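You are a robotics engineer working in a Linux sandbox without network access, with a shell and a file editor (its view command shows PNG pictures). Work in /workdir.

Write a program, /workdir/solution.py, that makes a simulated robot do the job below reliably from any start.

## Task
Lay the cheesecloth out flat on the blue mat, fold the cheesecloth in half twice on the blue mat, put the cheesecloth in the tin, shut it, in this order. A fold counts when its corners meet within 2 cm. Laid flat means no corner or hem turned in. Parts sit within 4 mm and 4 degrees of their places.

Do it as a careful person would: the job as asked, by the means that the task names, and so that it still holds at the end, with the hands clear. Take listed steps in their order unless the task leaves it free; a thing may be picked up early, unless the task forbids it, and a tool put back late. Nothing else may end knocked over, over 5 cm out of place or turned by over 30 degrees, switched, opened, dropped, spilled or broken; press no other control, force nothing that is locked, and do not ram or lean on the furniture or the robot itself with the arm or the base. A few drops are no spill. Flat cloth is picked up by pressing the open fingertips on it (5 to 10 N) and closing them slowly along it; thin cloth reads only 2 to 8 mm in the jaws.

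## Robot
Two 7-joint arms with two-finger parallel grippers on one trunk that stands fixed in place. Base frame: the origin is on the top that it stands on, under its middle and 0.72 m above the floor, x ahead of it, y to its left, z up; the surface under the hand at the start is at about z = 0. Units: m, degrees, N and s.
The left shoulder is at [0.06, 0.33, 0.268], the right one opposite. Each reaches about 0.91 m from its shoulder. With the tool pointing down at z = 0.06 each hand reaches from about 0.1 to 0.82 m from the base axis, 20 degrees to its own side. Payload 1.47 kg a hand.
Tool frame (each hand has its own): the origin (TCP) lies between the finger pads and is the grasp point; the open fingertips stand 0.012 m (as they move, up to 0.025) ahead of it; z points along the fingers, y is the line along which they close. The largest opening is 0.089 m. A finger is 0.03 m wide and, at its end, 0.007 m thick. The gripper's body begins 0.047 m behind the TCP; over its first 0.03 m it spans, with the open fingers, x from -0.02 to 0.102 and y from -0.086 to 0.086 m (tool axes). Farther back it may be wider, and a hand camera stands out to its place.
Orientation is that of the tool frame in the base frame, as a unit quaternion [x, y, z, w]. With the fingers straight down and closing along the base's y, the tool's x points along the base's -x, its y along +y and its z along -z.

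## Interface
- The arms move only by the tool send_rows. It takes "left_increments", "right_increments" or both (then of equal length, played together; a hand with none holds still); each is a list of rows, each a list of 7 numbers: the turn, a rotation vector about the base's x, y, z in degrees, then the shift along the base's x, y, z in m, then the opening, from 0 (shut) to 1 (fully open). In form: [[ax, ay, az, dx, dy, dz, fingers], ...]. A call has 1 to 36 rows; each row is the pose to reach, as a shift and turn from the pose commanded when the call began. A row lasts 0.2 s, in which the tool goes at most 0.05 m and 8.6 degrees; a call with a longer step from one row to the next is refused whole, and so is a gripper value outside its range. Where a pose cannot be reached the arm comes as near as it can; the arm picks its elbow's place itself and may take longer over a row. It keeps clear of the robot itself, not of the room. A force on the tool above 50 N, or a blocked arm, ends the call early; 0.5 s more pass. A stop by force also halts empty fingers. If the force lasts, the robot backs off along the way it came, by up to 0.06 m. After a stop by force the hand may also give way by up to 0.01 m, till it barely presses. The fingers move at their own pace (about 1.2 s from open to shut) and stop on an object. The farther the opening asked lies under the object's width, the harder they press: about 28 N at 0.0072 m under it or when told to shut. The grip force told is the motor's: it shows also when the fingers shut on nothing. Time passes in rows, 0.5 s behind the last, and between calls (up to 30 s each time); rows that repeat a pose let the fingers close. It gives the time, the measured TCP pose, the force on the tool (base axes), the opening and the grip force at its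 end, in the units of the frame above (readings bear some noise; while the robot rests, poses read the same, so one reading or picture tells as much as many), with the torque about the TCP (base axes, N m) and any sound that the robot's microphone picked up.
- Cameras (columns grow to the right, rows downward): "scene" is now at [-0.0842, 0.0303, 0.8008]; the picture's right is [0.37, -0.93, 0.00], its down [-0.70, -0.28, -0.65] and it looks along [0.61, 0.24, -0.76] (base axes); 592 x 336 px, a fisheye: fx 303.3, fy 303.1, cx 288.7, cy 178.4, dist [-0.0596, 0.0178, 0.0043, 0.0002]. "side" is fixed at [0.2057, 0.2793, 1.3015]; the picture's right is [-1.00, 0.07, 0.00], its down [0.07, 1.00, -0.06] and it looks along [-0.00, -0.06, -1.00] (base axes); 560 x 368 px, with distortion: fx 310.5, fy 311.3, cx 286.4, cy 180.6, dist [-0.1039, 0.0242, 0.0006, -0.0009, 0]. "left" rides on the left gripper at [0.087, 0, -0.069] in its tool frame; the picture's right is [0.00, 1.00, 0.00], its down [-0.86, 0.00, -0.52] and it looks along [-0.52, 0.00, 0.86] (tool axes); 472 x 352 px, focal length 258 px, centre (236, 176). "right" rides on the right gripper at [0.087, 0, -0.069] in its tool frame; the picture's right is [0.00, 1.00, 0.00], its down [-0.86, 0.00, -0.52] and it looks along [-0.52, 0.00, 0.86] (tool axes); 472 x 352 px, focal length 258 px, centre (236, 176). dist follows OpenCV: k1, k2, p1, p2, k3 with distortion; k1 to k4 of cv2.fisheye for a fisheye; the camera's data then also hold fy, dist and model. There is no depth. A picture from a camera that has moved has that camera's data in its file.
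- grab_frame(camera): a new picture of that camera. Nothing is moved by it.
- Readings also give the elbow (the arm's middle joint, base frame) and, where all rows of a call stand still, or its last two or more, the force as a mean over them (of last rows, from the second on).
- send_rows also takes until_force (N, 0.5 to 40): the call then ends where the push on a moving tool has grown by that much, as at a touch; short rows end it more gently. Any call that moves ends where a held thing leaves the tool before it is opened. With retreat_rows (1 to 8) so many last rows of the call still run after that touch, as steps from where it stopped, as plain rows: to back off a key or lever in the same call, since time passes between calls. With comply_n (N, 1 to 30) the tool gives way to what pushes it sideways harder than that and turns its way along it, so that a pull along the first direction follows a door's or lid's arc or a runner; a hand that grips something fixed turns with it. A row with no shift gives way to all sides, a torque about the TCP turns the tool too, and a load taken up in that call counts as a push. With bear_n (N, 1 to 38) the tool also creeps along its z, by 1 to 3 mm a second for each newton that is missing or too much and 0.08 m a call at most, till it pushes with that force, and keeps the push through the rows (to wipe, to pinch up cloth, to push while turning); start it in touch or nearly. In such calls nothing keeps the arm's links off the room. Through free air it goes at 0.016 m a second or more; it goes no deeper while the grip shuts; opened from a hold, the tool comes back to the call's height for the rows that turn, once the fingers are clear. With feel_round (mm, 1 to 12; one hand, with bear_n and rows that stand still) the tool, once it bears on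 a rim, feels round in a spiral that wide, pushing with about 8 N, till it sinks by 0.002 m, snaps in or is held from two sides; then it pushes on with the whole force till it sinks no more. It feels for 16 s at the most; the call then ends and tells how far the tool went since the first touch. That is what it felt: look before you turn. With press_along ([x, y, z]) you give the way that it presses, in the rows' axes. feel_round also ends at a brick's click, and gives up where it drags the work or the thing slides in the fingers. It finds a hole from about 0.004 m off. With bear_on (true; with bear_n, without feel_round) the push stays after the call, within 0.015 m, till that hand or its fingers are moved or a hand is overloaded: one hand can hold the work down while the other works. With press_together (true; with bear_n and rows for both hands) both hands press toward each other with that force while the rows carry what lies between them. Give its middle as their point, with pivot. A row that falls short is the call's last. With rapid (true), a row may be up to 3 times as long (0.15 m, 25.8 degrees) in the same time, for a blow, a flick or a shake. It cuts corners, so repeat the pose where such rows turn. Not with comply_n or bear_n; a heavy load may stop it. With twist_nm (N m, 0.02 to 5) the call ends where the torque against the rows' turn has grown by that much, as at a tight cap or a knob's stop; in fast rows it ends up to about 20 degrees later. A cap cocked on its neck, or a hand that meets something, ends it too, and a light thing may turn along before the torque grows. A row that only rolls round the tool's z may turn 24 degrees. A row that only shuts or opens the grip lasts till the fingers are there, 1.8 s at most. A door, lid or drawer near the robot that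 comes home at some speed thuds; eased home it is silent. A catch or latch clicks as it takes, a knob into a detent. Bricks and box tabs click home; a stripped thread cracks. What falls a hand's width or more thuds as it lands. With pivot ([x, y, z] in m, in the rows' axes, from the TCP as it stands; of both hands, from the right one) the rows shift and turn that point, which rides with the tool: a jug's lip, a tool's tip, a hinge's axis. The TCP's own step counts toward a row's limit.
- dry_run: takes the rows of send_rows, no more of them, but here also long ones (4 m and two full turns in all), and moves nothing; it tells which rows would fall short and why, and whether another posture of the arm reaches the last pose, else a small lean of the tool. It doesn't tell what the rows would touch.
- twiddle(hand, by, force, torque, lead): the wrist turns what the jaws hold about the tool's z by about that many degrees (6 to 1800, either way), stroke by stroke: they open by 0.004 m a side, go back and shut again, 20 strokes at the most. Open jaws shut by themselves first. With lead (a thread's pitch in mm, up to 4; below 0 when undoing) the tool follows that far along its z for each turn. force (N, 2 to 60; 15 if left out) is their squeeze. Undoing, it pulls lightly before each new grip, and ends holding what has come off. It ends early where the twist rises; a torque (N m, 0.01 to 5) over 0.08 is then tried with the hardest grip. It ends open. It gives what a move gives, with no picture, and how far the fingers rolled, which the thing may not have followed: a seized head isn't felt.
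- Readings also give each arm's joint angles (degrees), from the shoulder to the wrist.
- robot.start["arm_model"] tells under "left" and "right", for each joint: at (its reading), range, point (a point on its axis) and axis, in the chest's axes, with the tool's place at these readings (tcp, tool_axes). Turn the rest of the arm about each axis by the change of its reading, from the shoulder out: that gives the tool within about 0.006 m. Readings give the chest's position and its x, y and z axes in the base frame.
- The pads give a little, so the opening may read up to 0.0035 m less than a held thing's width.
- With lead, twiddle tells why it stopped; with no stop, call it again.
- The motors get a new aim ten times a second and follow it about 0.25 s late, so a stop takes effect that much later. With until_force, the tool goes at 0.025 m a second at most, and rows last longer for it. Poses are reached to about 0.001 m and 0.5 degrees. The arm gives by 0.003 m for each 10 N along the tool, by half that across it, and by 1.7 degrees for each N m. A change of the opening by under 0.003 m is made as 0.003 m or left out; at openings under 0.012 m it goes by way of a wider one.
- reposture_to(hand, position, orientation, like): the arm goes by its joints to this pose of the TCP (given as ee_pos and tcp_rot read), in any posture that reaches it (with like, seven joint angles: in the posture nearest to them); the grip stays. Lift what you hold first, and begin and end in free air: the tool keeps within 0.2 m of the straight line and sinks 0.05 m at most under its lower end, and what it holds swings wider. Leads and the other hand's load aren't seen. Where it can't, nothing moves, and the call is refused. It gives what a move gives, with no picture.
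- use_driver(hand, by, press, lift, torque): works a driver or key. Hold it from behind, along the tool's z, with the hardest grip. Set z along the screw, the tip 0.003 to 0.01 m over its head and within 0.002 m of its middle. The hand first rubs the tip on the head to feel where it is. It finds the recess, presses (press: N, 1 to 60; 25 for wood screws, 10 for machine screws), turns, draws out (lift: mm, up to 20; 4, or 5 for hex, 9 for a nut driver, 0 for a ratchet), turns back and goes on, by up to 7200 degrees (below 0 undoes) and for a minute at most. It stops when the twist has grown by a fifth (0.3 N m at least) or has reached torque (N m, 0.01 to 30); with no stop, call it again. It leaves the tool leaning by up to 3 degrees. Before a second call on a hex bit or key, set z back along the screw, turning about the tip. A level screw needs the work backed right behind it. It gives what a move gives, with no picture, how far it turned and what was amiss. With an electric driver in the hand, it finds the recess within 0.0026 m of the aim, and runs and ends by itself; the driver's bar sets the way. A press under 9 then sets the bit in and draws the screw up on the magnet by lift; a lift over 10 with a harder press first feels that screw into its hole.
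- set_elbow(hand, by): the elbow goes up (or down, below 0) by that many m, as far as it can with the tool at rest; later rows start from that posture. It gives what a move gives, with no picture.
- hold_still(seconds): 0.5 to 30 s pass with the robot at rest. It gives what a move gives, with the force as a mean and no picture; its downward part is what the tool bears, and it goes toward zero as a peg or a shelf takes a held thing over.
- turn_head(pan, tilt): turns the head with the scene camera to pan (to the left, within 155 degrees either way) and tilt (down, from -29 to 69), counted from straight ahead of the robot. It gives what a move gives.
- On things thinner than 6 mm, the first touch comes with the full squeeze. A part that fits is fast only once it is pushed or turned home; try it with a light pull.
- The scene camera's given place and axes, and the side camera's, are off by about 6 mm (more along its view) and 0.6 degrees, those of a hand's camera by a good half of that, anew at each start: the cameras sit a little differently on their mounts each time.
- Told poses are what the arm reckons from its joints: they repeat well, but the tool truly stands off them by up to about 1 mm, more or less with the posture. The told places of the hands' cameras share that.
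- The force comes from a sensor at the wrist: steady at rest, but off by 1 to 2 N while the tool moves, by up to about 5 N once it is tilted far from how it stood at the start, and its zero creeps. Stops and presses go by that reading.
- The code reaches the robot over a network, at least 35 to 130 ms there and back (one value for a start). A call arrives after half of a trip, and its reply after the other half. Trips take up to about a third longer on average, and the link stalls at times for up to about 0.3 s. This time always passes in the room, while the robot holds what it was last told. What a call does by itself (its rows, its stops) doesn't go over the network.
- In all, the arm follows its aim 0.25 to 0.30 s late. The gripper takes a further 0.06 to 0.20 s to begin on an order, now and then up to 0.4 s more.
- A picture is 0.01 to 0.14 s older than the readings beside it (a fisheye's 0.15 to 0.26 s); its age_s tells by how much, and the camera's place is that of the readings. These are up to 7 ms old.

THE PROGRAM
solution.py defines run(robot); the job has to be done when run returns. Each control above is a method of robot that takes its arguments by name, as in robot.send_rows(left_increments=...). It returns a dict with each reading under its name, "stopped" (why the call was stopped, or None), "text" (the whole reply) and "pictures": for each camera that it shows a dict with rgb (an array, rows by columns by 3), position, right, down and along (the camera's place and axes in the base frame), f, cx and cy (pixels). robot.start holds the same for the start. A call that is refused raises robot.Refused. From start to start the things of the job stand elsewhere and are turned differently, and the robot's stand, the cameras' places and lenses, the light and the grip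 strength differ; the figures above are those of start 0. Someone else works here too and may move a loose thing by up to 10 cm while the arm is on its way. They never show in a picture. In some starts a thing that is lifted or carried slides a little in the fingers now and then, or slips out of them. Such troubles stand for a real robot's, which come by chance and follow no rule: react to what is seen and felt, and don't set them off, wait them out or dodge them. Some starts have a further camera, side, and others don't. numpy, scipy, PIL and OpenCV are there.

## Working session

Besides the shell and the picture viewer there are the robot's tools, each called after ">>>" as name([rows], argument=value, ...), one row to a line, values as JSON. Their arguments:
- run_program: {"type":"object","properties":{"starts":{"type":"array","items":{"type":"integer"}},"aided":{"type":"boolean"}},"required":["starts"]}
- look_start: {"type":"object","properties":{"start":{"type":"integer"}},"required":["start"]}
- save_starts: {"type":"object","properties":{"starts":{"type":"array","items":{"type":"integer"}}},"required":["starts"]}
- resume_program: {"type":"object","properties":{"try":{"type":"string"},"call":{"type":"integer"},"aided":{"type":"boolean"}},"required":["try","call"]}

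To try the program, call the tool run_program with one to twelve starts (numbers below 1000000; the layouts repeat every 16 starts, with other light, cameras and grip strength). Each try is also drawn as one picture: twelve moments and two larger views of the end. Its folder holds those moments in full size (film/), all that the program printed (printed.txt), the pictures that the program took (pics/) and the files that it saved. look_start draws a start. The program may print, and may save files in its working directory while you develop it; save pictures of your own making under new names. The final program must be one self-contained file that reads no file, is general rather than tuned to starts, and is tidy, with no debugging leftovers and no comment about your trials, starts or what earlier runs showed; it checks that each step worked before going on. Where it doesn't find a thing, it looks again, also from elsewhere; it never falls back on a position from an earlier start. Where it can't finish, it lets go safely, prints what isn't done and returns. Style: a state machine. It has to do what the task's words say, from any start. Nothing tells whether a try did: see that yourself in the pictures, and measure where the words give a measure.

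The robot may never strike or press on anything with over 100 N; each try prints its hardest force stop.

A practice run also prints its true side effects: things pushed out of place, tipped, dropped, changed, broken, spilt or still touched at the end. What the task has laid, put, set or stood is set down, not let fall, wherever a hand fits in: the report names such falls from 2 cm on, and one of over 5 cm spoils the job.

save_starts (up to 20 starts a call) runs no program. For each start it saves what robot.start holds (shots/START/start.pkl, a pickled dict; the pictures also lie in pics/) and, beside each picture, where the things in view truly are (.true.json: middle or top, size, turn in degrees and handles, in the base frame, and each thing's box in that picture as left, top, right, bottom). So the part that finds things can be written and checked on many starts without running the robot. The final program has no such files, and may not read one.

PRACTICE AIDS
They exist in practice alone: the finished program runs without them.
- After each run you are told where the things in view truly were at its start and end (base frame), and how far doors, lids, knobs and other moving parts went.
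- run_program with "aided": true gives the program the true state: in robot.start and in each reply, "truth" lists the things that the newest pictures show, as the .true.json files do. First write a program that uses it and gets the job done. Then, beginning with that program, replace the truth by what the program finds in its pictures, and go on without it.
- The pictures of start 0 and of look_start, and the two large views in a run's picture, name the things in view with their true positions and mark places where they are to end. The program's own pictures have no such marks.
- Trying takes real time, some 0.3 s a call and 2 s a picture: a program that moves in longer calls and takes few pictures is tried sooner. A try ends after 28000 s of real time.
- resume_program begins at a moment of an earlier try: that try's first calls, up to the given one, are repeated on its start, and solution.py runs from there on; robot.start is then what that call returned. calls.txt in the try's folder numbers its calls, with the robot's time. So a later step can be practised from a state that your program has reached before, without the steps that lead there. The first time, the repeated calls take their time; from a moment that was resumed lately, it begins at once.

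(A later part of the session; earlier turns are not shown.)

View /tmp/a.png

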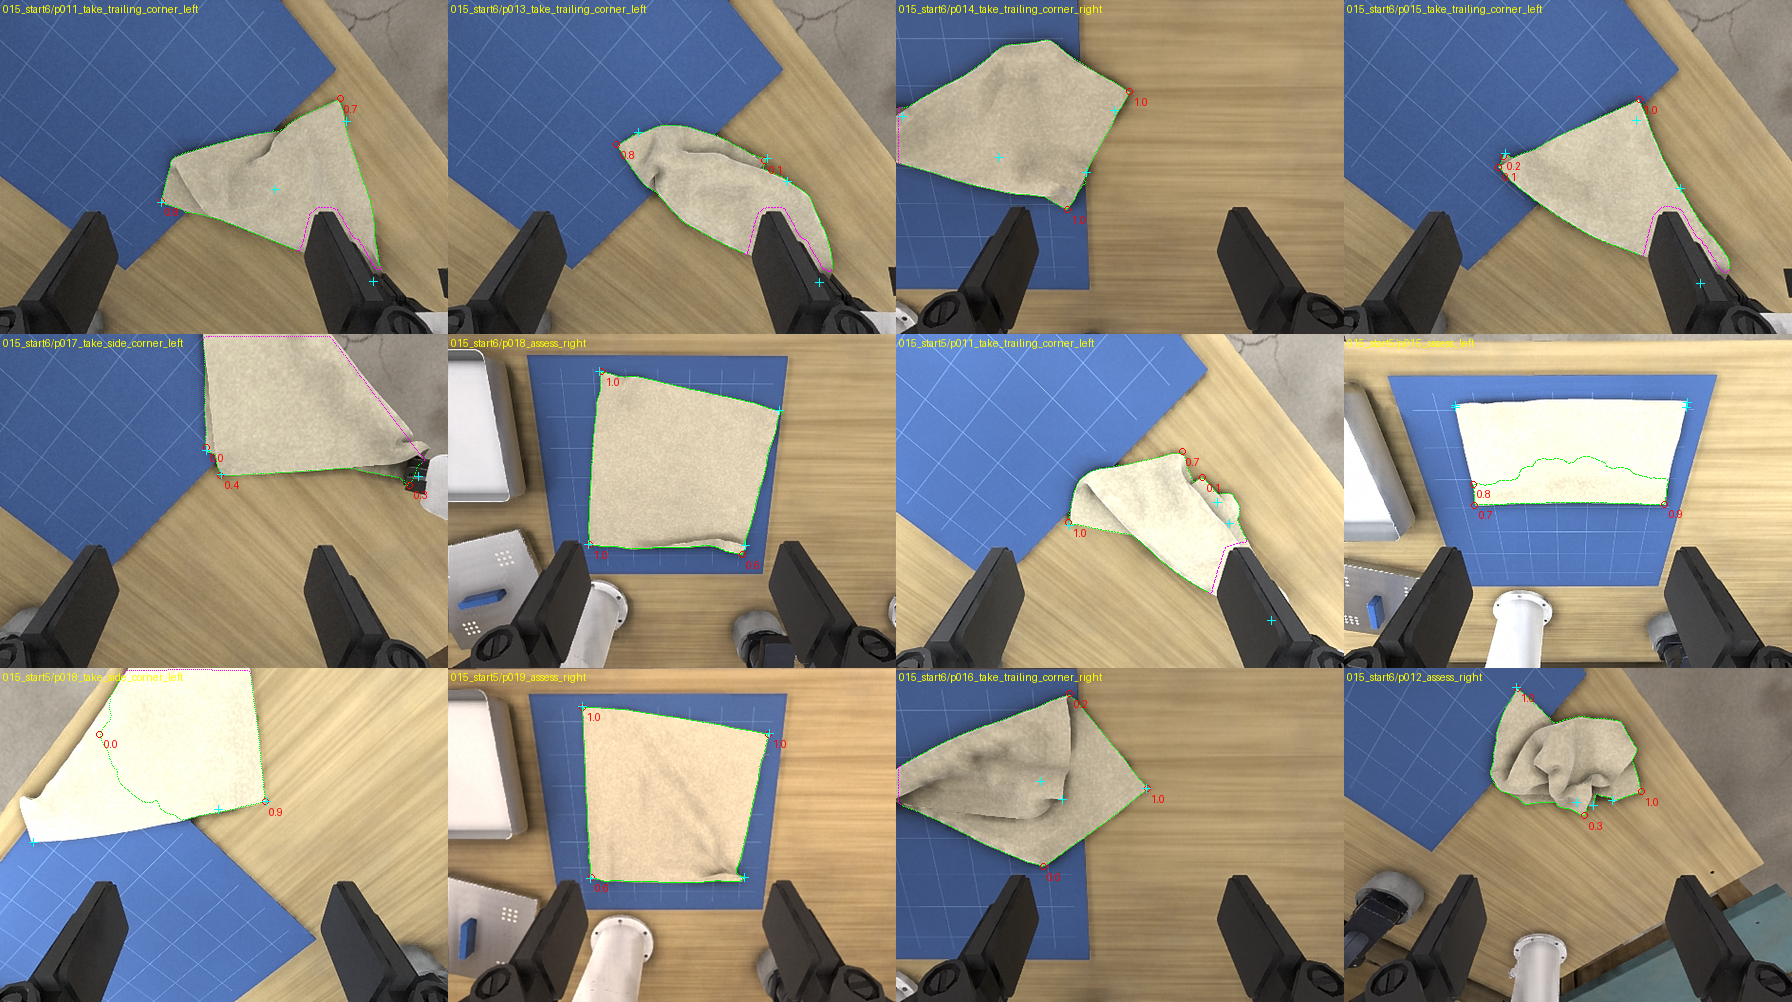

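```bash
cd /workdir; ls src dev runs; wc -l src/*; cat build.sh; cat src/a_geo.py src/b_body.py
```

```text
dev:
base.py
brief.sh
draw.py
e1.py
e2.py
e3.py
e4.py
e5.py
e6.py
e7.py
kin.py
lib.py
mock.py
mont.py
ov.py
t1.py
t2.py
t3.py
t4.py
t5.py
t6.py
vis.py

runs:
002_start0
003_start0
003_start1
003_start2
003_start3
003_start4
003_start5
003_start6
003_start7
004_start1
005_start0
005_start16
005_start19
005_start3
005_start32
005_start35
005_start4
005_start48
005_start5
005_start51
005_start6
005_start7
006_start0
006_start3
006_start4
006_start5
006_start6
006_start7
007_start0
007_start16
007_start32
007_start48
007_start64
007_start80
008_start0
008_start1
008_start2
008_start3
008_start4
008_start6
009_start0
009_start1
009_start13
009_start2
009_start3
009_start4
010_start0
010_start1
010_start13
010_start2
010_start3
010_start4
011_start0
011_start1
011_start13
011_start2
011_start3
011_start4
012_start0
013_start1
013_start2
013_start3
013_start4
013_start5
013_start6
014_start1
014_start2
014_start3
014_start4
014_start5
014_start6
015_start2
015_start3
015_start4
015_start5
015_start6
015_start7

src:
a_geo.py
b_body.py
c_see.py
d_job.py
x1.py
x2.py
x3.py
x4.py
x5.py
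z_dev.py
  154 src/a_geo.py
  197 src/b_body.py
  412 src/c_see.py
  584 src/d_job.py
   67 src/x1.py
  110 src/x2.py
   95 src/x3.py
    7 src/x4.py
   47 src/x5.py
   71 src/z_dev.py
 1744 total
cat src/a_geo.py src/b_body.py src/c_see.py src/d_job.py src/z_dev.py src/$1.py > solution.py
"""Lays a cheesecloth flat on the mat, folds it twice, puts it in the tin and shuts the tin."""
import math
from dataclasses import dataclass, replace

import cv2
import numpy as np
from scipy import ndimage, optimize
from scipy.spatial.transform import Rotation

HANDS = ('left', 'right')
OTHER = {'left': 'right', 'right': 'left'}
SHOULDER = {'left': np.array([0.06, 0.33]), 'right': np.array([0.06, -0.33])}
JAW = 0.0887                                # widest opening
TIPS = 0.025                                # from the TCP to the shut fingertips
EYE = np.array([0.087, 0.0, -0.069])        # the hand camera in the tool frame
MOUNT_PLAY = np.array([0.003, 0.003, 0.004, 0.006, 0.006, 0.006])     # how far off its mount may be, m and rad
HAND_BALLS = np.array([[0, -0.035, -0.06, 0.033], [0, 0.035, -0.06, 0.033], [0, 0, -0.11, 0.045], [0.075, 0, -0.08, 0.033],
                       [0.045, 0, -0.12, 0.025], [0, 0, -0.17, 0.043], [0, 0, -0.24, 0.048]])      # x, y, z, radius
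UP = np.array([0.0, 0.0, 1.0])
FINGERS_DOWN = Rotation.from_quat([0, 1, 0, 0])

MAT_TOP = 0.003
CLOTH_SIDE = 0.298
TIN_SIDE, TIN_RIM = 0.214, 0.05
LID_SIDE, LID_TOP, LID_SHUT = 0.224, 0.018, 0.053       # its top on the table and on the tin


class Setback(Exception):
    """A step did not go as planned; the job looks again and goes on from what it sees."""


# ---------------------------------------------------------------- geometry

def unit(degrees):
    return np.array([math.cos(math.radians(degrees)), math.sin(math.radians(degrees))])


def heading(v):
    return math.degrees(math.atan2(v[1], v[0]))


def wrap(degrees, period=360):
    return (degrees + period / 2) % period - period / 2


def length(v):
    return float(np.linalg.norm(v))


def direction(v):
    return v / length(v)


def cross(a, b):
    return a[..., 0] * b[..., 1] - a[..., 1] * b[..., 0]


def azimuth(hand, point):
    return heading(np.asarray(point)[:2] - SHOULDER[hand])


def relief(hand, point, way=None):
    """The lean that eases the arm: fingertips inward at a point near the shoulder, outward at a far one.
    With way, the lean keeps to that line."""
    outward = unit(azimuth(hand, point))
    if way is not None:
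        outward = way * math.copysign(1, way @ outward)
    return outward if length(np.asarray(point)[:2] - SHOULDER[hand]) > 0.45 else -outward


def wrist_yaw(hand, point, yaw):
    """The same yaw, counted within the range that the wrist has at that point."""
    middle = azimuth(hand, point) - 180
    return middle + wrap(yaw - middle)


class Pose:
    """A tool pose. The jaws close along yaw + 90 and the camera stands toward yaw + 180.
    lean is a level vector that says where the fingertips point; its length is in degrees."""

    def __init__(self, pos, yaw, lean=(0, 0)):
        self.pos, self.yaw, self.lean = np.array(pos, float), float(yaw), np.array(lean, float)
        self.rot = Rotation.from_rotvec([self.lean[1], -self.lean[0], 0], degrees=True) \
            * Rotation.from_euler('z', self.yaw, degrees=True) * FINGERS_DOWN

    @classmethod
    def placing(cls, tool_point, place, yaw, lean=(0, 0)):
        """The pose that brings a point of the tool to a place."""
        pose = cls(place, yaw, lean)
        return pose.moved(-pose.rot.apply(tool_point))

    @classmethod
    def tips_at(cls, place, yaw, lean=(0, 0)):
        return cls.placing([0, 0, TIPS], place, yaw, lean)

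    @property
    def tips(self):
        return self.pos + self.rot.apply([0, 0, TIPS])

    def moved(self, shift):
        return Pose(self.pos + shift, self.yaw, self.lean)

    def toward(self, other, share):
        return Pose(self.pos + (other.pos - self.pos) * share, self.yaw + (other.yaw - self.yaw) * share,
                    self.lean + (other.lean - self.lean) * share)

    def angle_to(self, other):
        return math.degrees((other.rot * self.rot.inv()).magnitude())

    def room_to(self, other):
        """The space between two hands at these poses."""
        mine, theirs = (pose.pos + pose.rot.apply(HAND_BALLS[:, :3]) for pose in (self, other))
        return (np.linalg.norm(mine[:, None] - theirs, axis=2) - HAND_BALLS[:, 3:] - HAND_BALLS[:, 3]).min()


class ArmModel:
    """Foresees the joint angles and the elbow's place, which the robot picks by itself."""

    def __init__(self, hand, model, chest):
        self.hand, self.zero = hand, np.radians(model['at'])
        self.points, self.tcp = np.array(model['point']) + chest, np.array(model['tcp']) + chest
        self.axes = np.array([direction(np.array(axis)) for axis in model['axis']])
        self.tool = np.array(model['tool_axes']).T

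    def forward(self, joints):
        """The TCP, the tool's axes, and a point on and the axis of each joint."""
        turn, shift, points, axes = np.eye(3), np.zeros(3), [], []
        for point, axis, angle in zip(self.points, self.axes, joints - self.zero):
            points.append(turn @ point + shift)
            axes.append(turn @ axis)
            step = cv2.Rodrigues(axis * angle)[0]
            turn, shift = turn @ step, shift + turn @ (point - step @ point)
        return turn @ self.tcp + shift, turn @ self.tool, np.array(points), np.array(axes)

    def solve(self, joints, pose, steps, movable=1.0):
        """The joints (degrees) that reach the pose with the least change, the elbow, and what error is left."""
        joints, goal = np.radians(joints), pose.rot.as_matrix()
        for _ in range(steps):
            tcp, tool, points, axes = self.forward(joints)
            error = np.r_[pose.pos - tcp, 0.3 * cv2.Rodrigues(goal @ tool.T)[0].ravel()]
            if length(error) < 5e-4:
                break
            jacobian = np.vstack([np.cross(axes, tcp - points).T, 0.3 * axes.T]) * movable
            change = jacobian.T @ np.linalg.solve(jacobian @ jacobian.T + 1e-5 * np.eye(6), error)
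            joints = joints + change / max(1, length(change) / 0.6)
        return np.degrees(joints), points[3], length(error)

    def upright(self, pose):
        """The posture for a pose that has the elbow straight above the line from shoulder to wrist."""
        side = -1 if self.hand == 'left' else 1
        bearing = azimuth(self.hand, pose.pos - pose.rot.apply([0, 0, 0.25]))
        guess = [side * bearing, 0, 0, 120, 0, 60, -side * (pose.yaw - bearing + 180)]
        return self.solve(guess, pose, 14, np.array([1, 1, 0, 1, 1, 1, 1]))


# ---------------------------------------------------------------- the arms

class Body:
    """Moves the arms. It keeps them from stretching fully, winding up, or backing an elbow into the room."""
    ROW = 0.2

    def __init__(self, robot):
        self.robot, self.now = robot, dict(robot.start)
        chest = np.array(robot.start['chest position'])
        self.model = {h: ArmModel(h, robot.start['arm_model'][h], chest) for h in HANDS}
        self.grip = {h: min(1.0, self.gap(h) / JAW) for h in HANDS}
        self.elbow_limit = -0.05

    def gap(self, hand):
        return self.now[hand + '_finger_gap']

    def joints(self, hand):
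        return self.now[hand + '_joint angles']

    def pose(self, hand):
        pos, rot = np.array(self.now[hand + '_ee_pos']), Rotation.from_quat(self.now[hand + '_tcp_rot'])
        z = rot.apply([0, 0, 1])
        lean = unit(heading(z)) * math.degrees(math.atan2(length(z[:2]), -z[2]))
        yaw = heading((Rotation.from_rotvec([-lean[1], lean[0], 0], degrees=True) * rot).apply([-1, 0, 0]))
        wound = azimuth(hand, pos) - 180 + self.joints(hand)[6] * (1 if hand == 'left' else -1)
        return Pose(pos, wound + wrap(yaw - wound), lean)

    def call(self, control, **arguments):
        try:
            reply = getattr(self.robot, control)(**arguments)
        except self.robot.Refused as refusal:
            raise Setback(f'{control} was refused: {refusal}') from None
        self.now.update(reply)
        return reply

    def picture(self, camera):
        return self.call('grab_frame', camera=camera)['pictures'][camera]

    def sound(self, posture, spare=0.0):
        """Whether a posture keeps within the limits; spare (0 to 1) asks for room beyond them."""
        joints, elbow, error = posture
        return (error < 0.004 and 20 + 30 * spare < joints[3] < 178 - 8 * spare and abs(joints[6]) < 174 - 4 * spare
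                and elbow[0] > max(self.elbow_limit + 0.04, -0.04) * spare + self.elbow_limit * (1 - spare))

    def easy(self, hand, pose, spare=1.0):
        return (pose.pos + pose.rot.apply(EYE))[0] > self.elbow_limit and self.sound(self.model[hand].upright(pose), spare)

    def eased(self, hand, place, yaw, way=None, lean=(0, 0), spare=1.0):
        """The fingertips at a place, the tool leaning no more than the arm needs: along way, or else radially."""
        for more in range(0, 50, 5):
            pose = Pose.tips_at(place, yaw, lean + more * relief(hand, place, way))
            if self.easy(hand, pose, spare):
                return pose
        raise Setback(f'the {hand} hand does not reach {np.round(place, 2)}')

    def route(self, goals, speed, turn):
        """Rows for each hand through its poses; the hands pass their poses together."""
        goals = {h: g if isinstance(g, list) else [g] for h, g in goals.items()}
        last, rows = {h: self.pose(h) for h in goals}, {h: [] for h in goals}
        for i in range(max(map(len, goals.values()))):
            ahead = {h: g[min(i, len(g) - 1)] for h, g in goals.items()}
            seconds = max(max(length(ahead[h].pos - last[h].pos) / speed,
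                              math.hypot(ahead[h].yaw - last[h].yaw, length(ahead[h].lean - last[h].lean)) / turn)
                          for h in goals)
            count = max(1, math.ceil(seconds / self.ROW - 0.01))
            for h in goals:
                rows[h] += [last[h].toward(ahead[h], k / count) for k in range(1, count + 1)]
            last = ahead
        return rows

    def passable(self, hand, rows):
        joints = self.joints(hand)
        for pose in rows:
            posture = self.model[hand].solve(joints, pose, 4)
            joints = posture[0]
            if not self.sound(posture):
                return False
        return True

    def apart(self, rows):
        """Whether the hands keep clear of each other."""
        here = {hand: self.pose(hand) for hand in HANDS}
        count = len(next(iter(rows.values())))
        least = min(0.025, here['left'].room_to(here['right']) - 0.002)
        return all(left.room_to(right) > least for left, right in zip(*(rows.get(h, [here[h]] * count) for h in HANDS)))

    def relieved(self, hand, rows):
        """The same path of the fingertips, the tool leaning by as much more as the arm needs to pass."""
        rise = np.minimum(1, 3 * np.arange(1, len(rows) + 1) / len(rows))
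        for more in range(0, 35, 5):
            for shares in (np.minimum(rise, np.r_[rise[-2::-1], 0]), rise):
                leaning = [Pose.tips_at(pose.tips, pose.yaw, pose.lean + more * share * relief(hand, pose.tips))
                           for pose, share in zip(rows, shares)]
                if self.passable(hand, leaning):
                    return leaning
        return rows

    def play(self, rows, grips=None, **options):
        """Sends the rows, in as many calls as it takes. grips gives each hand's opening, one for all rows or one each."""
        count = len(next(iter(rows.values())))
        grips = {h: np.broadcast_to((grips or {}).get(h, self.grip[h]), count) for h in rows}
        done = 0
        while done < count:
            starts = {h: self.pose(h) for h in rows}
            end = min(count, done + 36)
            end = next((i for i in range(done + 1, end) if any(abs(rows[h][i].yaw - starts[h].yaw) > 150 for h in rows)), end)
            increments = {h + '_increments': [[*(pose.rot * starts[h].rot.inv()).as_rotvec(degrees=True).tolist(),
                                               *(pose.pos - starts[h].pos).tolist(), float(grip)]
                                              for pose, grip in zip(rows[h][done:end], grips[h][done:end])] for h in rows}
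            self.grip.update({h: float(grips[h][end - 1]) for h in rows})
            reply = self.call('send_rows', **increments, **options)
            if reply['stopped']:
                break
            done = end
        return reply

    def move(self, goals, speed=0.22, turn=38, grips=None, wait=0, may_lean=False, **options):
        """Moves the hands along straight lines. With a stop asked for in options, tells whether that stop came."""
        rows = self.route(goals, speed, turn)
        if may_lean:
            rows = self.route({h: self.relieved(h, poses) for h, poses in rows.items()}, min(0.24, 1.5 * speed), turn)
        for hand, poses in rows.items():
            if not self.passable(hand, poses):
                raise Setback(f'the {hand} arm cannot go straight to {poses[-1].pos.round(2)}')
            poses += poses[-1:] * wait
        if not self.apart(rows):
            raise Setback('the hands would come too near each other')
        stopped = self.play(rows, grips, **options)['stopped']
        if stopped and not options:
            raise Setback(stopped)
        for hand, poses in rows.items():
            if not options and length(poses[-1].pos - self.pose(hand).pos) > 0.015:
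                raise Setback(f'the {hand} hand fell short of {poses[-1].pos.round(2)}')
        return bool(stopped)

    def direct(self, hand, poses):
        """Whether the hand had best go through the poses in straight lines, rather than take a new posture."""
        here, rows = self.pose(hand), self.route({hand: poses}, 0.22, 38)
        return (length(poses[0].pos - here.pos) < 0.35 and abs(poses[0].yaw - here.yaw) < 65 and abs(self.joints(hand)[2]) < 25
                and self.passable(hand, rows[hand]) and self.apart(rows))

    def reposture(self, hand, pose):
        posture = self.model[hand].upright(pose)
        if not self.sound(posture):
            raise Setback(f'the {hand} hand does not reach {pose.pos.round(2)}')
        self.call('reposture_to', hand=hand, position=pose.pos.tolist(), orientation=pose.rot.as_quat().tolist(),
                  like=posture[0].tolist())

    def go(self, hand, pose):
        """Takes an empty hand to a pose, from free air to free air, and opens it."""
        if self.direct(hand, [pose]):
            self.move({hand: pose}, grips={hand: 1.0})
            return
        self.reposture(hand, pose)
        if self.grip[hand] < 0.95:
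            self.set_grips({hand: 1.0})

    def hover(self, poses, opening, height=0.05):
        """Brings empty hands to that height over their poses."""
        for hand, pose in poses.items():
            if not self.direct(hand, [pose.moved(height * UP), pose]):
                self.reposture(hand, self.eased(hand, pose.tips + (height + 0.04) * UP, pose.yaw))
        self.move({h: pose.moved(height * UP) for h, pose in poses.items()}, grips=dict.fromkeys(poses, opening))

    def withdraw(self, hands):
        """Lifts open hands clear, and away from their own arm's foot where they are close to it."""
        goals = {}
        for hand in hands:
            here = self.pose(hand)
            away = np.r_[unit(azimuth(hand, here.tips)), 0] * max(0, 0.16 - length(here.tips[:2] - SHOULDER[hand]))
            goals[hand] = [here.moved(0.035 * UP + 0.3 * away), self.eased(hand, here.tips + 0.09 * UP + away, here.yaw)]
        self.move(goals, may_lean=True)

    def park(self, hand):
        pose = Pose.tips_at([0.38, 0.56, 0.2], -150) if hand == 'left' else Pose.tips_at([0.42, -0.3, 0.2], -180)
        if length(pose.pos - self.pose(hand).pos) > 0.02:
            self.go(hand, pose)

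    def set_grips(self, grips):
        self.call('send_rows', **{h + '_increments': [[0] * 6 + [grip]] for h, grip in grips.items()})
        self.grip.update(grips)

    def view_pose(self, hand, point, height, yaws=None):
        """An easy pose from which the hand's camera, that high up, has the point in the part of its picture above the fingers."""
        here, options = self.pose(hand), []
        for yaw in yaws if yaws is not None else [here.yaw, *range(-360, 0, 45)]:
            yaw = wrist_yaw(hand, point, yaw)
            for lean in (15, 0, 30, -15):
                eye = np.r_[point[:2] - unit(yaw) * height * math.tan(math.radians(22 - lean)), height]
                pose = Pose.placing(EYE, eye, yaw, -unit(yaw) * lean)
                options.append((abs(yaw - here.yaw) + 3 * abs(lean - 12) + 200 * length(pose.pos - here.pos), pose))
        for _, pose in sorted(options, key=lambda option: option[0]):
            if self.easy(hand, pose):
                return pose
        raise Setback(f'the {hand} camera cannot be brought over {np.round(point, 2)}')
```

```bash
cd /workdir; cat src/c_see.py
```

```text
# ---------------------------------------------------------------- seeing

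def project(camera, points):
    """Where points of the base frame fall in the picture of a hand's camera."""
    offset = np.asarray(points, float) - camera['position']
    depth = np.maximum(offset @ camera['along'], 1e-6)
    return np.stack([camera['cx'] - 0.5 + camera['f'] * (offset @ camera['right']) / depth,
                     camera['cy'] - 0.5 + camera['f'] * (offset @ camera['down']) / depth], -1)


def on_level(camera, pixels, level):
    """Where the rays through pixels meet a level."""
    rays = np.c_[(pixels + 0.5 - [camera['cx'], camera['cy']]) / camera['f'], np.ones(len(pixels))] \
        @ np.array([camera['right'], camera['down'], camera['along']])
    eye = np.asarray(camera['position'])
    return eye[:2] + rays[:, :2] * ((level - eye[2]) / rays[:, 2])[:, None]


def remounted(camera, error):
    """The camera's data, corrected by a shift and a turn in its own axes."""
    axes = np.array([camera['right'], camera['down'], camera['along']]).T
    right, down, along = (axes @ Rotation.from_rotvec(error[3:]).as_matrix()).T
    return {**camera, 'position': camera['position'] + axes @ error[:3], 'right': right, 'down': down, 'along': along}


def blueness(rgb):
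    """A measure of hue that shade does not change: least on wood, more on cloth and metal, most on the mat."""
    logs = np.log(cv2.GaussianBlur(rgb.astype(np.float32), (0, 0), 0.7) + 4)
    return logs[..., 2] - 0.5 * (logs[..., 0] + logs[..., 1])


def disc(radius):
    return cv2.getStructuringElement(cv2.MORPH_ELLIPSE, (2 * radius + 1, 2 * radius + 1))


def opened(mask, radius):
    return cv2.morphologyEx(mask.astype(np.uint8), cv2.MORPH_OPEN, disc(radius)) > 0


def grown(mask, radius):
    return cv2.dilate(mask.astype(np.uint8), disc(radius)) > 0


def largest(mask):
    labels, count = ndimage.label(mask)
    return labels == 1 + np.bincount(labels.ravel())[1:].argmax() if count else mask


def unhidden(camera):
    """The pixels that show neither the hand's own fingers nor the feet of the arms and the head."""
    value = camera['rgb'].max(2)
    free = np.zeros(value.shape, np.uint8)
    free[2:-2, 2:-2] = 1
    dark = value < 0.42 * np.percentile(value, 75)
    dark[:205] = False
    labels, _ = ndimage.label(opened(dark, 2))
    free[grown(np.isin(labels, np.setdiff1d(labels[-12:], [0])), 4)] = 0
    ring = np.array([unit(a) for a in range(0, 360, 20)])
    posts = [(SHOULDER[h], radius, top) for h in HANDS for radius, top in ((0.066, 0.012), (0.05, 0.2))]
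    for middle, radius, top in posts + [(np.array([-0.01, 0.0]), 0.075, 0.12)]:
        points = np.array([[*(middle + radius * d), z] for d in ring for z in (0, top)])
        points = points[(points - camera['position']) @ camera['along'] > 0.02]
        if len(points) > 2:
            cv2.fillConvexPoly(free, cv2.convexHull(project(camera, points).round().astype(np.int32)), 0)
    return free


class TopView:
    """A picture redrawn as from straight above on one level, in cells of 1 mm: rows run along x, columns along y.
    Its blueness is counted from that of the wood."""
    CELL = 0.001

    def __init__(self, camera, wood, level, low, high, edge_x=np.inf):
        self.origin = np.array(low, float)
        self.x, self.y = np.meshgrid(*(np.arange(a, b, self.CELL) for a, b in zip(low, high)), indexing='ij')
        self.pixels = project(camera, np.stack([self.x, self.y, np.full_like(self.x, level)], -1)).astype(np.float32)
        eye = camera['position']
        on_table = eye[0] + (self.x - eye[0]) * eye[2] / (eye[2] - level) < edge_x
        self.seen = (self.warp(unhidden(camera).astype(np.float32)) > 0.99) & on_table
        self.blue = self.warp(blueness(camera['rgb'])) - wood

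    def warp(self, image):
        return cv2.remap(image, self.pixels[..., 0], self.pixels[..., 1], cv2.INTER_LINEAR)

    def place(self, cells):
        return self.origin + np.asarray(cells, float)[..., ::-1] * self.CELL

    def cell(self, places):
        return ((np.asarray(places) - self.origin) / self.CELL)[..., ::-1]

    def sample(self, image, places):
        cells = self.cell(places)
        return ndimage.map_coordinates(image.astype(np.float32), [cells[..., 1], cells[..., 0]], order=1)

    def outline(self, mask):
        """The edge of a mask as points 1 mm apart, anticlockwise."""
        contours = cv2.findContours(mask.astype(np.uint8), cv2.RETR_EXTERNAL, cv2.CHAIN_APPROX_NONE)[0]
        points = ndimage.gaussian_filter1d(self.place(max(contours, key=len)[:, 0]), 1.2, axis=0, mode='wrap')
        if cross(points, np.roll(points, -1, 0)).sum() < 0:
            points = points[::-1]
        points = np.vstack([points, points[:1]])
        along = np.r_[0, np.cumsum(np.linalg.norm(np.diff(points, axis=0), axis=1))]
        steps = np.arange(0, along[-1], self.CELL)
        return np.stack([np.interp(steps, along, points[:, k]) for k in (0, 1)], 1)


@dataclass
class Box:
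    """A rectangle seen from above; its length runs along its yaw."""
    middle: np.ndarray
    yaw: float
    length: float
    width: float
    top: float = 0.0


def blobs(view, mask):
    """The smallest box round each part of a mask."""
    for contour in cv2.findContours(mask.astype(np.uint8), cv2.RETR_EXTERNAL, cv2.CHAIN_APPROX_SIMPLE)[0]:
        a, b, c, _ = view.place(cv2.boxPoints(cv2.minAreaRect(contour)))
        short, long = sorted((b - a, c - b), key=length)
        yield Box((a + c) / 2, heading(long), length(long), length(short))


def fit_line(points):
    middle = points.mean(0)
    way = np.linalg.svd(points - middle, full_matrices=False)[2][0]
    return middle, way if way @ (points[-1] - points[0]) > 0 else -way


def meet(a, b):
    return a[0] + a[1] * cross(b[0] - a[0], b[1]) / cross(a[1], b[1])


@dataclass
class Corner:
    """A corner of the cloth's outline. Its hems run from the tip; the second lies anticlockwise of the first."""
    tip: np.ndarray
    hems: tuple
    runs: tuple = (0.0, 0.0)        # how far each hem stays straight
    score: float = 0.0              # near 1 for a true corner that lies flat, less for the end of a fold

    @property
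    def angle(self):
        return math.degrees(math.atan2(cross(*self.hems), self.hems[0] @ self.hems[1]))

    @property
    def out(self):
        return -direction(self.hems[0] + self.hems[1])


def straight_run(points):
    """How many of the points lie on a line from the first on."""
    count = 10
    while count < len(points):
        middle, way = fit_line(points[:count + 2])
        if np.abs(cross(points[:count + 2] - middle, way)).max() > 0.0012 + 0.00002 * count:
            break
        count += 2 + count // 20
    return count


class Cloth:
    """The cloth in one view: its outline and the corners of that."""

    def __init__(self, view, mask):
        self.view, self.mask, self.edge = view, mask, view.outline(mask)
        self.area = mask.sum() * view.CELL ** 2
        self.middle = np.array([view.x[mask].mean(), view.y[mask].mean()])
        self.in_sight = view.sample(ndimage.distance_transform_edt(view.seen) * view.CELL, self.edge) > 0.005
        self.corners = sorted(self.find_corners(), key=lambda corner: -corner.score)

    @classmethod
    def find(cls, view, bluest=0.45):
        """The largest patch of the cloth's hue; bluest is where it ends against a bluer ground."""
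        core = largest(opened((view.blue > 0.13) & (view.blue < 0.255) & view.seen, 4))
        if core.sum() < 2500:
            return None
        labels, _ = ndimage.label(opened((view.blue > 0.10) & (view.blue < bluest) & view.seen, 2) & grown(core, 12))
        return cls(view, ndimage.binary_fill_holes(labels == np.bincount(labels[core]).argmax()))

    def box(self):
        return max(blobs(self.view, self.mask), key=lambda box: box.length)

    def rim(self, place, out):
        """Where the outline ends, going out along the line through a place."""
        ahead = self.edge[np.abs(cross(self.edge - place, out)) < 0.015]
        if not len(ahead):
            raise Setback('the cloth is not where it was')
        return place + out * ((ahead - place) @ out).max()

    def tip_toward(self, way):
        return self.edge[np.argmax(self.edge @ way)]

    def find_corners(self):
        edge, count = self.edge, len(self.edge)
        before, after = edge - np.roll(edge, 9, 0), np.roll(edge, -9, 0) - edge
        bend = np.degrees(np.arctan2(cross(before, after), (before * after).sum(1)))
        for i in np.flatnonzero((bend > 38) & (bend == ndimage.maximum_filter1d(bend, 19, mode='wrap')) & self.in_sight):
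            sides = [edge[(i + sign * np.arange(4, min(420, count // 2))) % count] for sign in (1, -1)]
            runs = [straight_run(side) for side in sides]
            lines = [fit_line(side[:min(run, 36)]) for side, run in zip(sides, runs)]
            corner = Corner(edge[i], (lines[0][1], lines[1][1]), tuple((run + 4) * 0.001 for run in runs))
            if 25 < corner.angle < 140:
                corner.tip = meet(*lines)
                blunt = np.linalg.norm(edge - corner.tip, axis=1).min()
                corner.score = min(1, min(corner.runs) / 0.035) \
                    * math.exp(-((corner.angle - 90) / 18) ** 2 - (max(0, blunt - 0.0025) / 0.002) ** 2)
                yield corner

    def corner_toward(self, way, reach=0.025):
        """The best corner at the cloth's far end in a direction; where there is none, one made up at that end."""
        end = self.tip_toward(way)
        there = [c for c in self.corners if (end - c.tip) @ way < reach and c.score > 0.08]
        return there[0] if there else Corner(end, (unit(heading(way) + 135), unit(heading(way) - 135)))



def mat_rim(camera):
    """The pixels, to a fraction, at which the mat borders on the table, and the blueness of that wood."""
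    blue, free = blueness(camera['rgb']), unhidden(camera) > 0
    core = largest(opened((blue > 0.28) & free, 2))
    around = grown(core, 10) & ~grown(core, 6) & free
    if core.sum() < 4000 or not around.any():
        return np.zeros((0, 2)), 0.0
    wood = float(np.median(blue[around & (blue < np.percentile(blue[around], 15) + 0.09)]))
    mat = ndimage.binary_fill_holes((blue > (wood + np.median(blue[core])) / 2) & grown(core, 3))
    bare = (np.abs(blue - wood) < 0.1) & free
    rim = mat & grown(~mat, 1) & ~grown(opened(~(bare | grown(mat, 4)), 1) | ~free, 6)
    contrast = cv2.GaussianBlur(camera['rgb'][..., 2].astype(np.float32) - camera['rgb'][..., 0], (0, 0), 1.0)
    sides = [cv2.blur(contrast * m, (17, 17))[rim] / cv2.blur(m.astype(np.float32), (17, 17))[rim].clip(1e-3)
             for m in (~grown(~mat, 3), bare & ~grown(mat, 3))]
    slope = np.stack(np.gradient(contrast)[::-1], -1)[rim]
    steps = ((sides[0] + sides[1]) / 2 - contrast[rim]) / (slope ** 2).sum(1).clip(1.0)
    return np.argwhere(rim)[:, ::-1] + slope * steps[:, None], wood


def fit_mat(sightings, low, high):
    """From the mat's rim as one camera saw it from several sides: the mat's extent and the error of that camera's mount."""
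    def misses(x):
        found = [x[4:] / MOUNT_PLAY]
        for camera, pixels in sightings:
            true = remounted(camera, x[4:])
            gaps = []
            for side in range(4):
                facing = (true['position'][side % 2] - x[side]) * (1 if side > 1 else -1) > 0
                gaps.append(on_level(true, pixels[::3], 0.0 if facing else MAT_TOP)[:, side % 2] - x[side])
            found.append(np.take_along_axis(np.array(gaps), np.abs(gaps).argmin(0)[None], 0)[0] / 0.002)
        return np.concatenate(found)

    x = optimize.least_squares(misses, np.r_[low, high, np.zeros(6)], loss='cauchy', f_scale=2, x_scale=0.003).x
    return x[:2], x[2:4], x[4:]


def fit_metal(view, guess):
    """Fits a square to the outline of a metal thing against the wood; None unless most of its sides show."""
    square = guess
    for reach in (0.02, 0.007):
        offsets, points, sides = np.arange(reach, -reach, -0.0005), [], []
        for side in range(4):
            out, along = unit(square.yaw + 90 * side), unit(square.yaw + 90 * side + 90)
            for share in np.linspace(-0.42, 0.42, 25):
                line = square.middle + along * square.length * share + out * (square.length / 2 + offsets[:, None])
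                blue, seen = view.sample(view.blue, line), view.sample(view.seen, line) > 0.99
                steps = np.flatnonzero((blue[:-1] < 0.15) & (blue[1:] >= 0.15))
                steps = [i for i in steps if i >= 6 and seen[i - 6:i + 6].all() and blue[i - 6] < 0.08]
                if steps:
                    points.append(line[min(steps, key=lambda i: abs(offsets[i]))])
                    sides.append(side)
        if (np.bincount(sides, minlength=4) >= 6).sum() < 3:
            return None
        points, sides = np.array(points), np.array(sides)

        def misses(x):
            angles = np.radians(x[2] + 90 * sides)
            return ((points - x[:2]) * np.c_[np.cos(angles), np.sin(angles)]).sum(1) - x[3] / 2

        fit = optimize.least_squares(misses, [*square.middle, square.yaw, square.length], loss='cauchy', f_scale=0.001,
                                     x_scale=[1, 1, 500, 1])
        square = Box(fit.x[:2], fit.x[2], fit.x[3], fit.x[3])
    return square if (np.abs(fit.fun) < 0.002).sum() > 40 else None


class Scene:
    """Finds the things of the job with the hands' cameras."""

    def __init__(self, body):
        self.body = body
        self.mount = {hand: np.zeros(6) for hand in HANDS}
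        self.wood = {}
        self.mat_low = self.mat_high = self.edge_x = None

    def camera(self, hand):
        return remounted(self.body.picture(hand), self.mount[hand])

    def look(self, hand, point, height, yaws=None):
        self.body.go(hand, self.body.view_pose(hand, np.asarray(point, float), height, yaws))
        return self.camera(hand)

    def find_mat(self):
        for point in ((0.32, 0.15), (0.35, 0.28), (0.35, -0.05), (0.22, 0.12)):
            camera = self.look('right', point, 0.45, [-180, -135])
            rim, wood = mat_rim(camera)
            if len(rim) > 100:
                low, high = np.percentile(on_level(camera, rim, MAT_TOP), [1, 99], axis=0)
                if (high - low).min() > CLOTH_SIDE:
                    self.mat_low, self.mat_high = low, high
                    return camera, rim, wood
        raise Setback('the mat is not in sight')

    def calibrate(self, hand, first=None):
        """Looks at the mat from several sides, which tells how the camera truly sits on its hand."""
        self.mount[hand] = np.zeros(6)
        if first is None:
            camera = self.look(hand, (self.mat_low + self.mat_high) / 2 + [0.06, 0], 0.42, [-180])
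            first = camera, *mat_rim(camera)
        sightings, self.wood[hand] = [first[:2]], first[2]
        corner = np.array([self.mat_high[0], self.mat_low[1]])
        for offset, yaw in (((-0.04, 0.03), -100), ((-0.02, 0.11), -180), ((-0.04, 0.03), -260)):
            camera = self.look(hand, corner + offset, 0.21, [yaw])
            sightings.append((camera, mat_rim(camera)[0]))
        if min(len(rim) for _, rim in sightings) < 60:
            raise Setback('the rim of the mat is not in sight')
        low, high, error = fit_mat(sightings, self.mat_low, self.mat_high)
        if np.abs(error / MOUNT_PLAY).max() > 5:
            raise Setback('the pictures of the mat do not agree')
        self.mount[hand] = error
        return low, high

    def find_table_edge(self, camera):
        view = TopView(camera, self.wood['right'], 0.0, [self.mat_high[0] + 0.008, self.mat_low[1]], self.mat_high + [0.1, 0])
        wooden = ((np.abs(view.blue) < 0.1) & view.seen).sum(1) > 0.5 * view.seen.sum(1)
        self.edge_x = view.x[np.argmin(np.r_[wooden[:-1], False]), 0]

    def view(self, hand, camera, level, low, high):
        return TopView(camera, self.wood[hand], level, low, high, self.edge_x - 0.002)

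    def cloth(self, hand, camera, level=MAT_TOP + 0.001):
        """The cloth, if it shows on the mat or to the right of it."""
        return Cloth.find(self.view(hand, camera, level, (0.0, -0.5), (self.edge_x, self.mat_high[1] + 0.03)))

    def cloth_in_tin(self, camera, tin):
        return Cloth.find(self.view('left', camera, 0.014, tin.middle - 0.25, tin.middle + 0.25), 0.26)

    def shelf_view(self, camera, level):
        """The table to the left of the mat."""
        return self.view('left', camera, level, (-0.25, self.mat_high[1] - 0.2), (self.edge_x, self.mat_high[1] + 0.55))

    def search(self, name, points, spot):
        """Looks over the points in turn till spot finds a thing, then measures it from straight above."""
        for point in points:
            for _ in range(3):
                try:
                    camera = self.look('left', point, 0.38, [-90, -135, -180, -45, -225])
                except Setback:
                    break
                rough, exact = spot(camera)
                if rough is None:
                    break
                if exact is not None and length(exact.middle - point) < 0.04:
                    return exact
                point = (exact or rough).middle
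        raise Setback(f'the {name} is not in sight')

    def spot_tin(self, camera):
        view = self.shelf_view(camera, TIN_RIM)
        metal = ndimage.binary_fill_holes((view.blue > 0.15) & view.seen)
        bars = [bar.middle for bar in self.bars(view)]
        boxes = [box for box in blobs(view, opened(metal & ~grown(view.blue > 0.55, 3), 6))
                 if 0.1 < box.width and box.length < 0.26 and all(length(bar - box.middle) > 0.1 for bar in bars)]
        if not boxes:
            return None, None
        rough = max(boxes, key=lambda box: box.width)
        return rough, self.measure_tin(view, rough)

    @staticmethod
    def measure_tin(view, rough):
        tin = fit_metal(view, Box(rough.middle, wrap(rough.yaw, 90), TIN_SIDE, TIN_SIDE))
        return tin if tin and abs(tin.length - TIN_SIDE) < 0.007 else None

    @staticmethod
    def bars(view):
        """Blue patches as small as the lid's handle."""
        return [box for box in blobs(view, opened((view.blue > 0.6) & view.seen, 2))
                if 0.06 < box.length < 0.11 and 0.008 < box.width < 0.04]

    def spot_lid(self, camera):
        """The lid, with its yaw along its handle; its height follows from how large it looks."""
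        bars = self.bars(self.shelf_view(camera, LID_TOP + 0.012))
        if not bars:
            return None, None
        for level in (LID_TOP, LID_SHUT + 0.005):
            bar = (self.bars(self.shelf_view(camera, level + 0.012)) or bars)[0]
            lid = fit_metal(self.shelf_view(camera, level), Box(bar.middle, bar.yaw, LID_SIDE, LID_SIDE))
            if lid:
                eye, scale = camera['position'], (LID_SIDE + 0.001) / lid.length
                top = eye[2] + (level - eye[2]) * scale
                if abs(top - level) < 0.02:
                    return bar, Box(eye[:2] + (lid.middle - eye[:2]) * scale, lid.yaw, LID_SIDE, LID_SIDE, top)
        return bars[0], None

    def beside_mat(self, *offsets):
        return [np.array([self.mat_high[0], self.mat_high[1]]) + offset for offset in offsets]

    def find_tin(self, last=None):
        points = self.beside_mat((-0.12, 0.15), (-0.15, 0.3), (-0.3, 0.22))
        return self.search('tin', ([last.middle] if last else []) + points, self.spot_tin)

    def find_lid(self, last=None):
        points = self.beside_mat((-0.42, 0.22), (-0.3, 0.32), (-0.12, 0.15), (-0.1, 0.32), (-0.15, -0.05))
        return self.search('lid', ([last.middle] if last else []) + points, self.spot_lid)
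```

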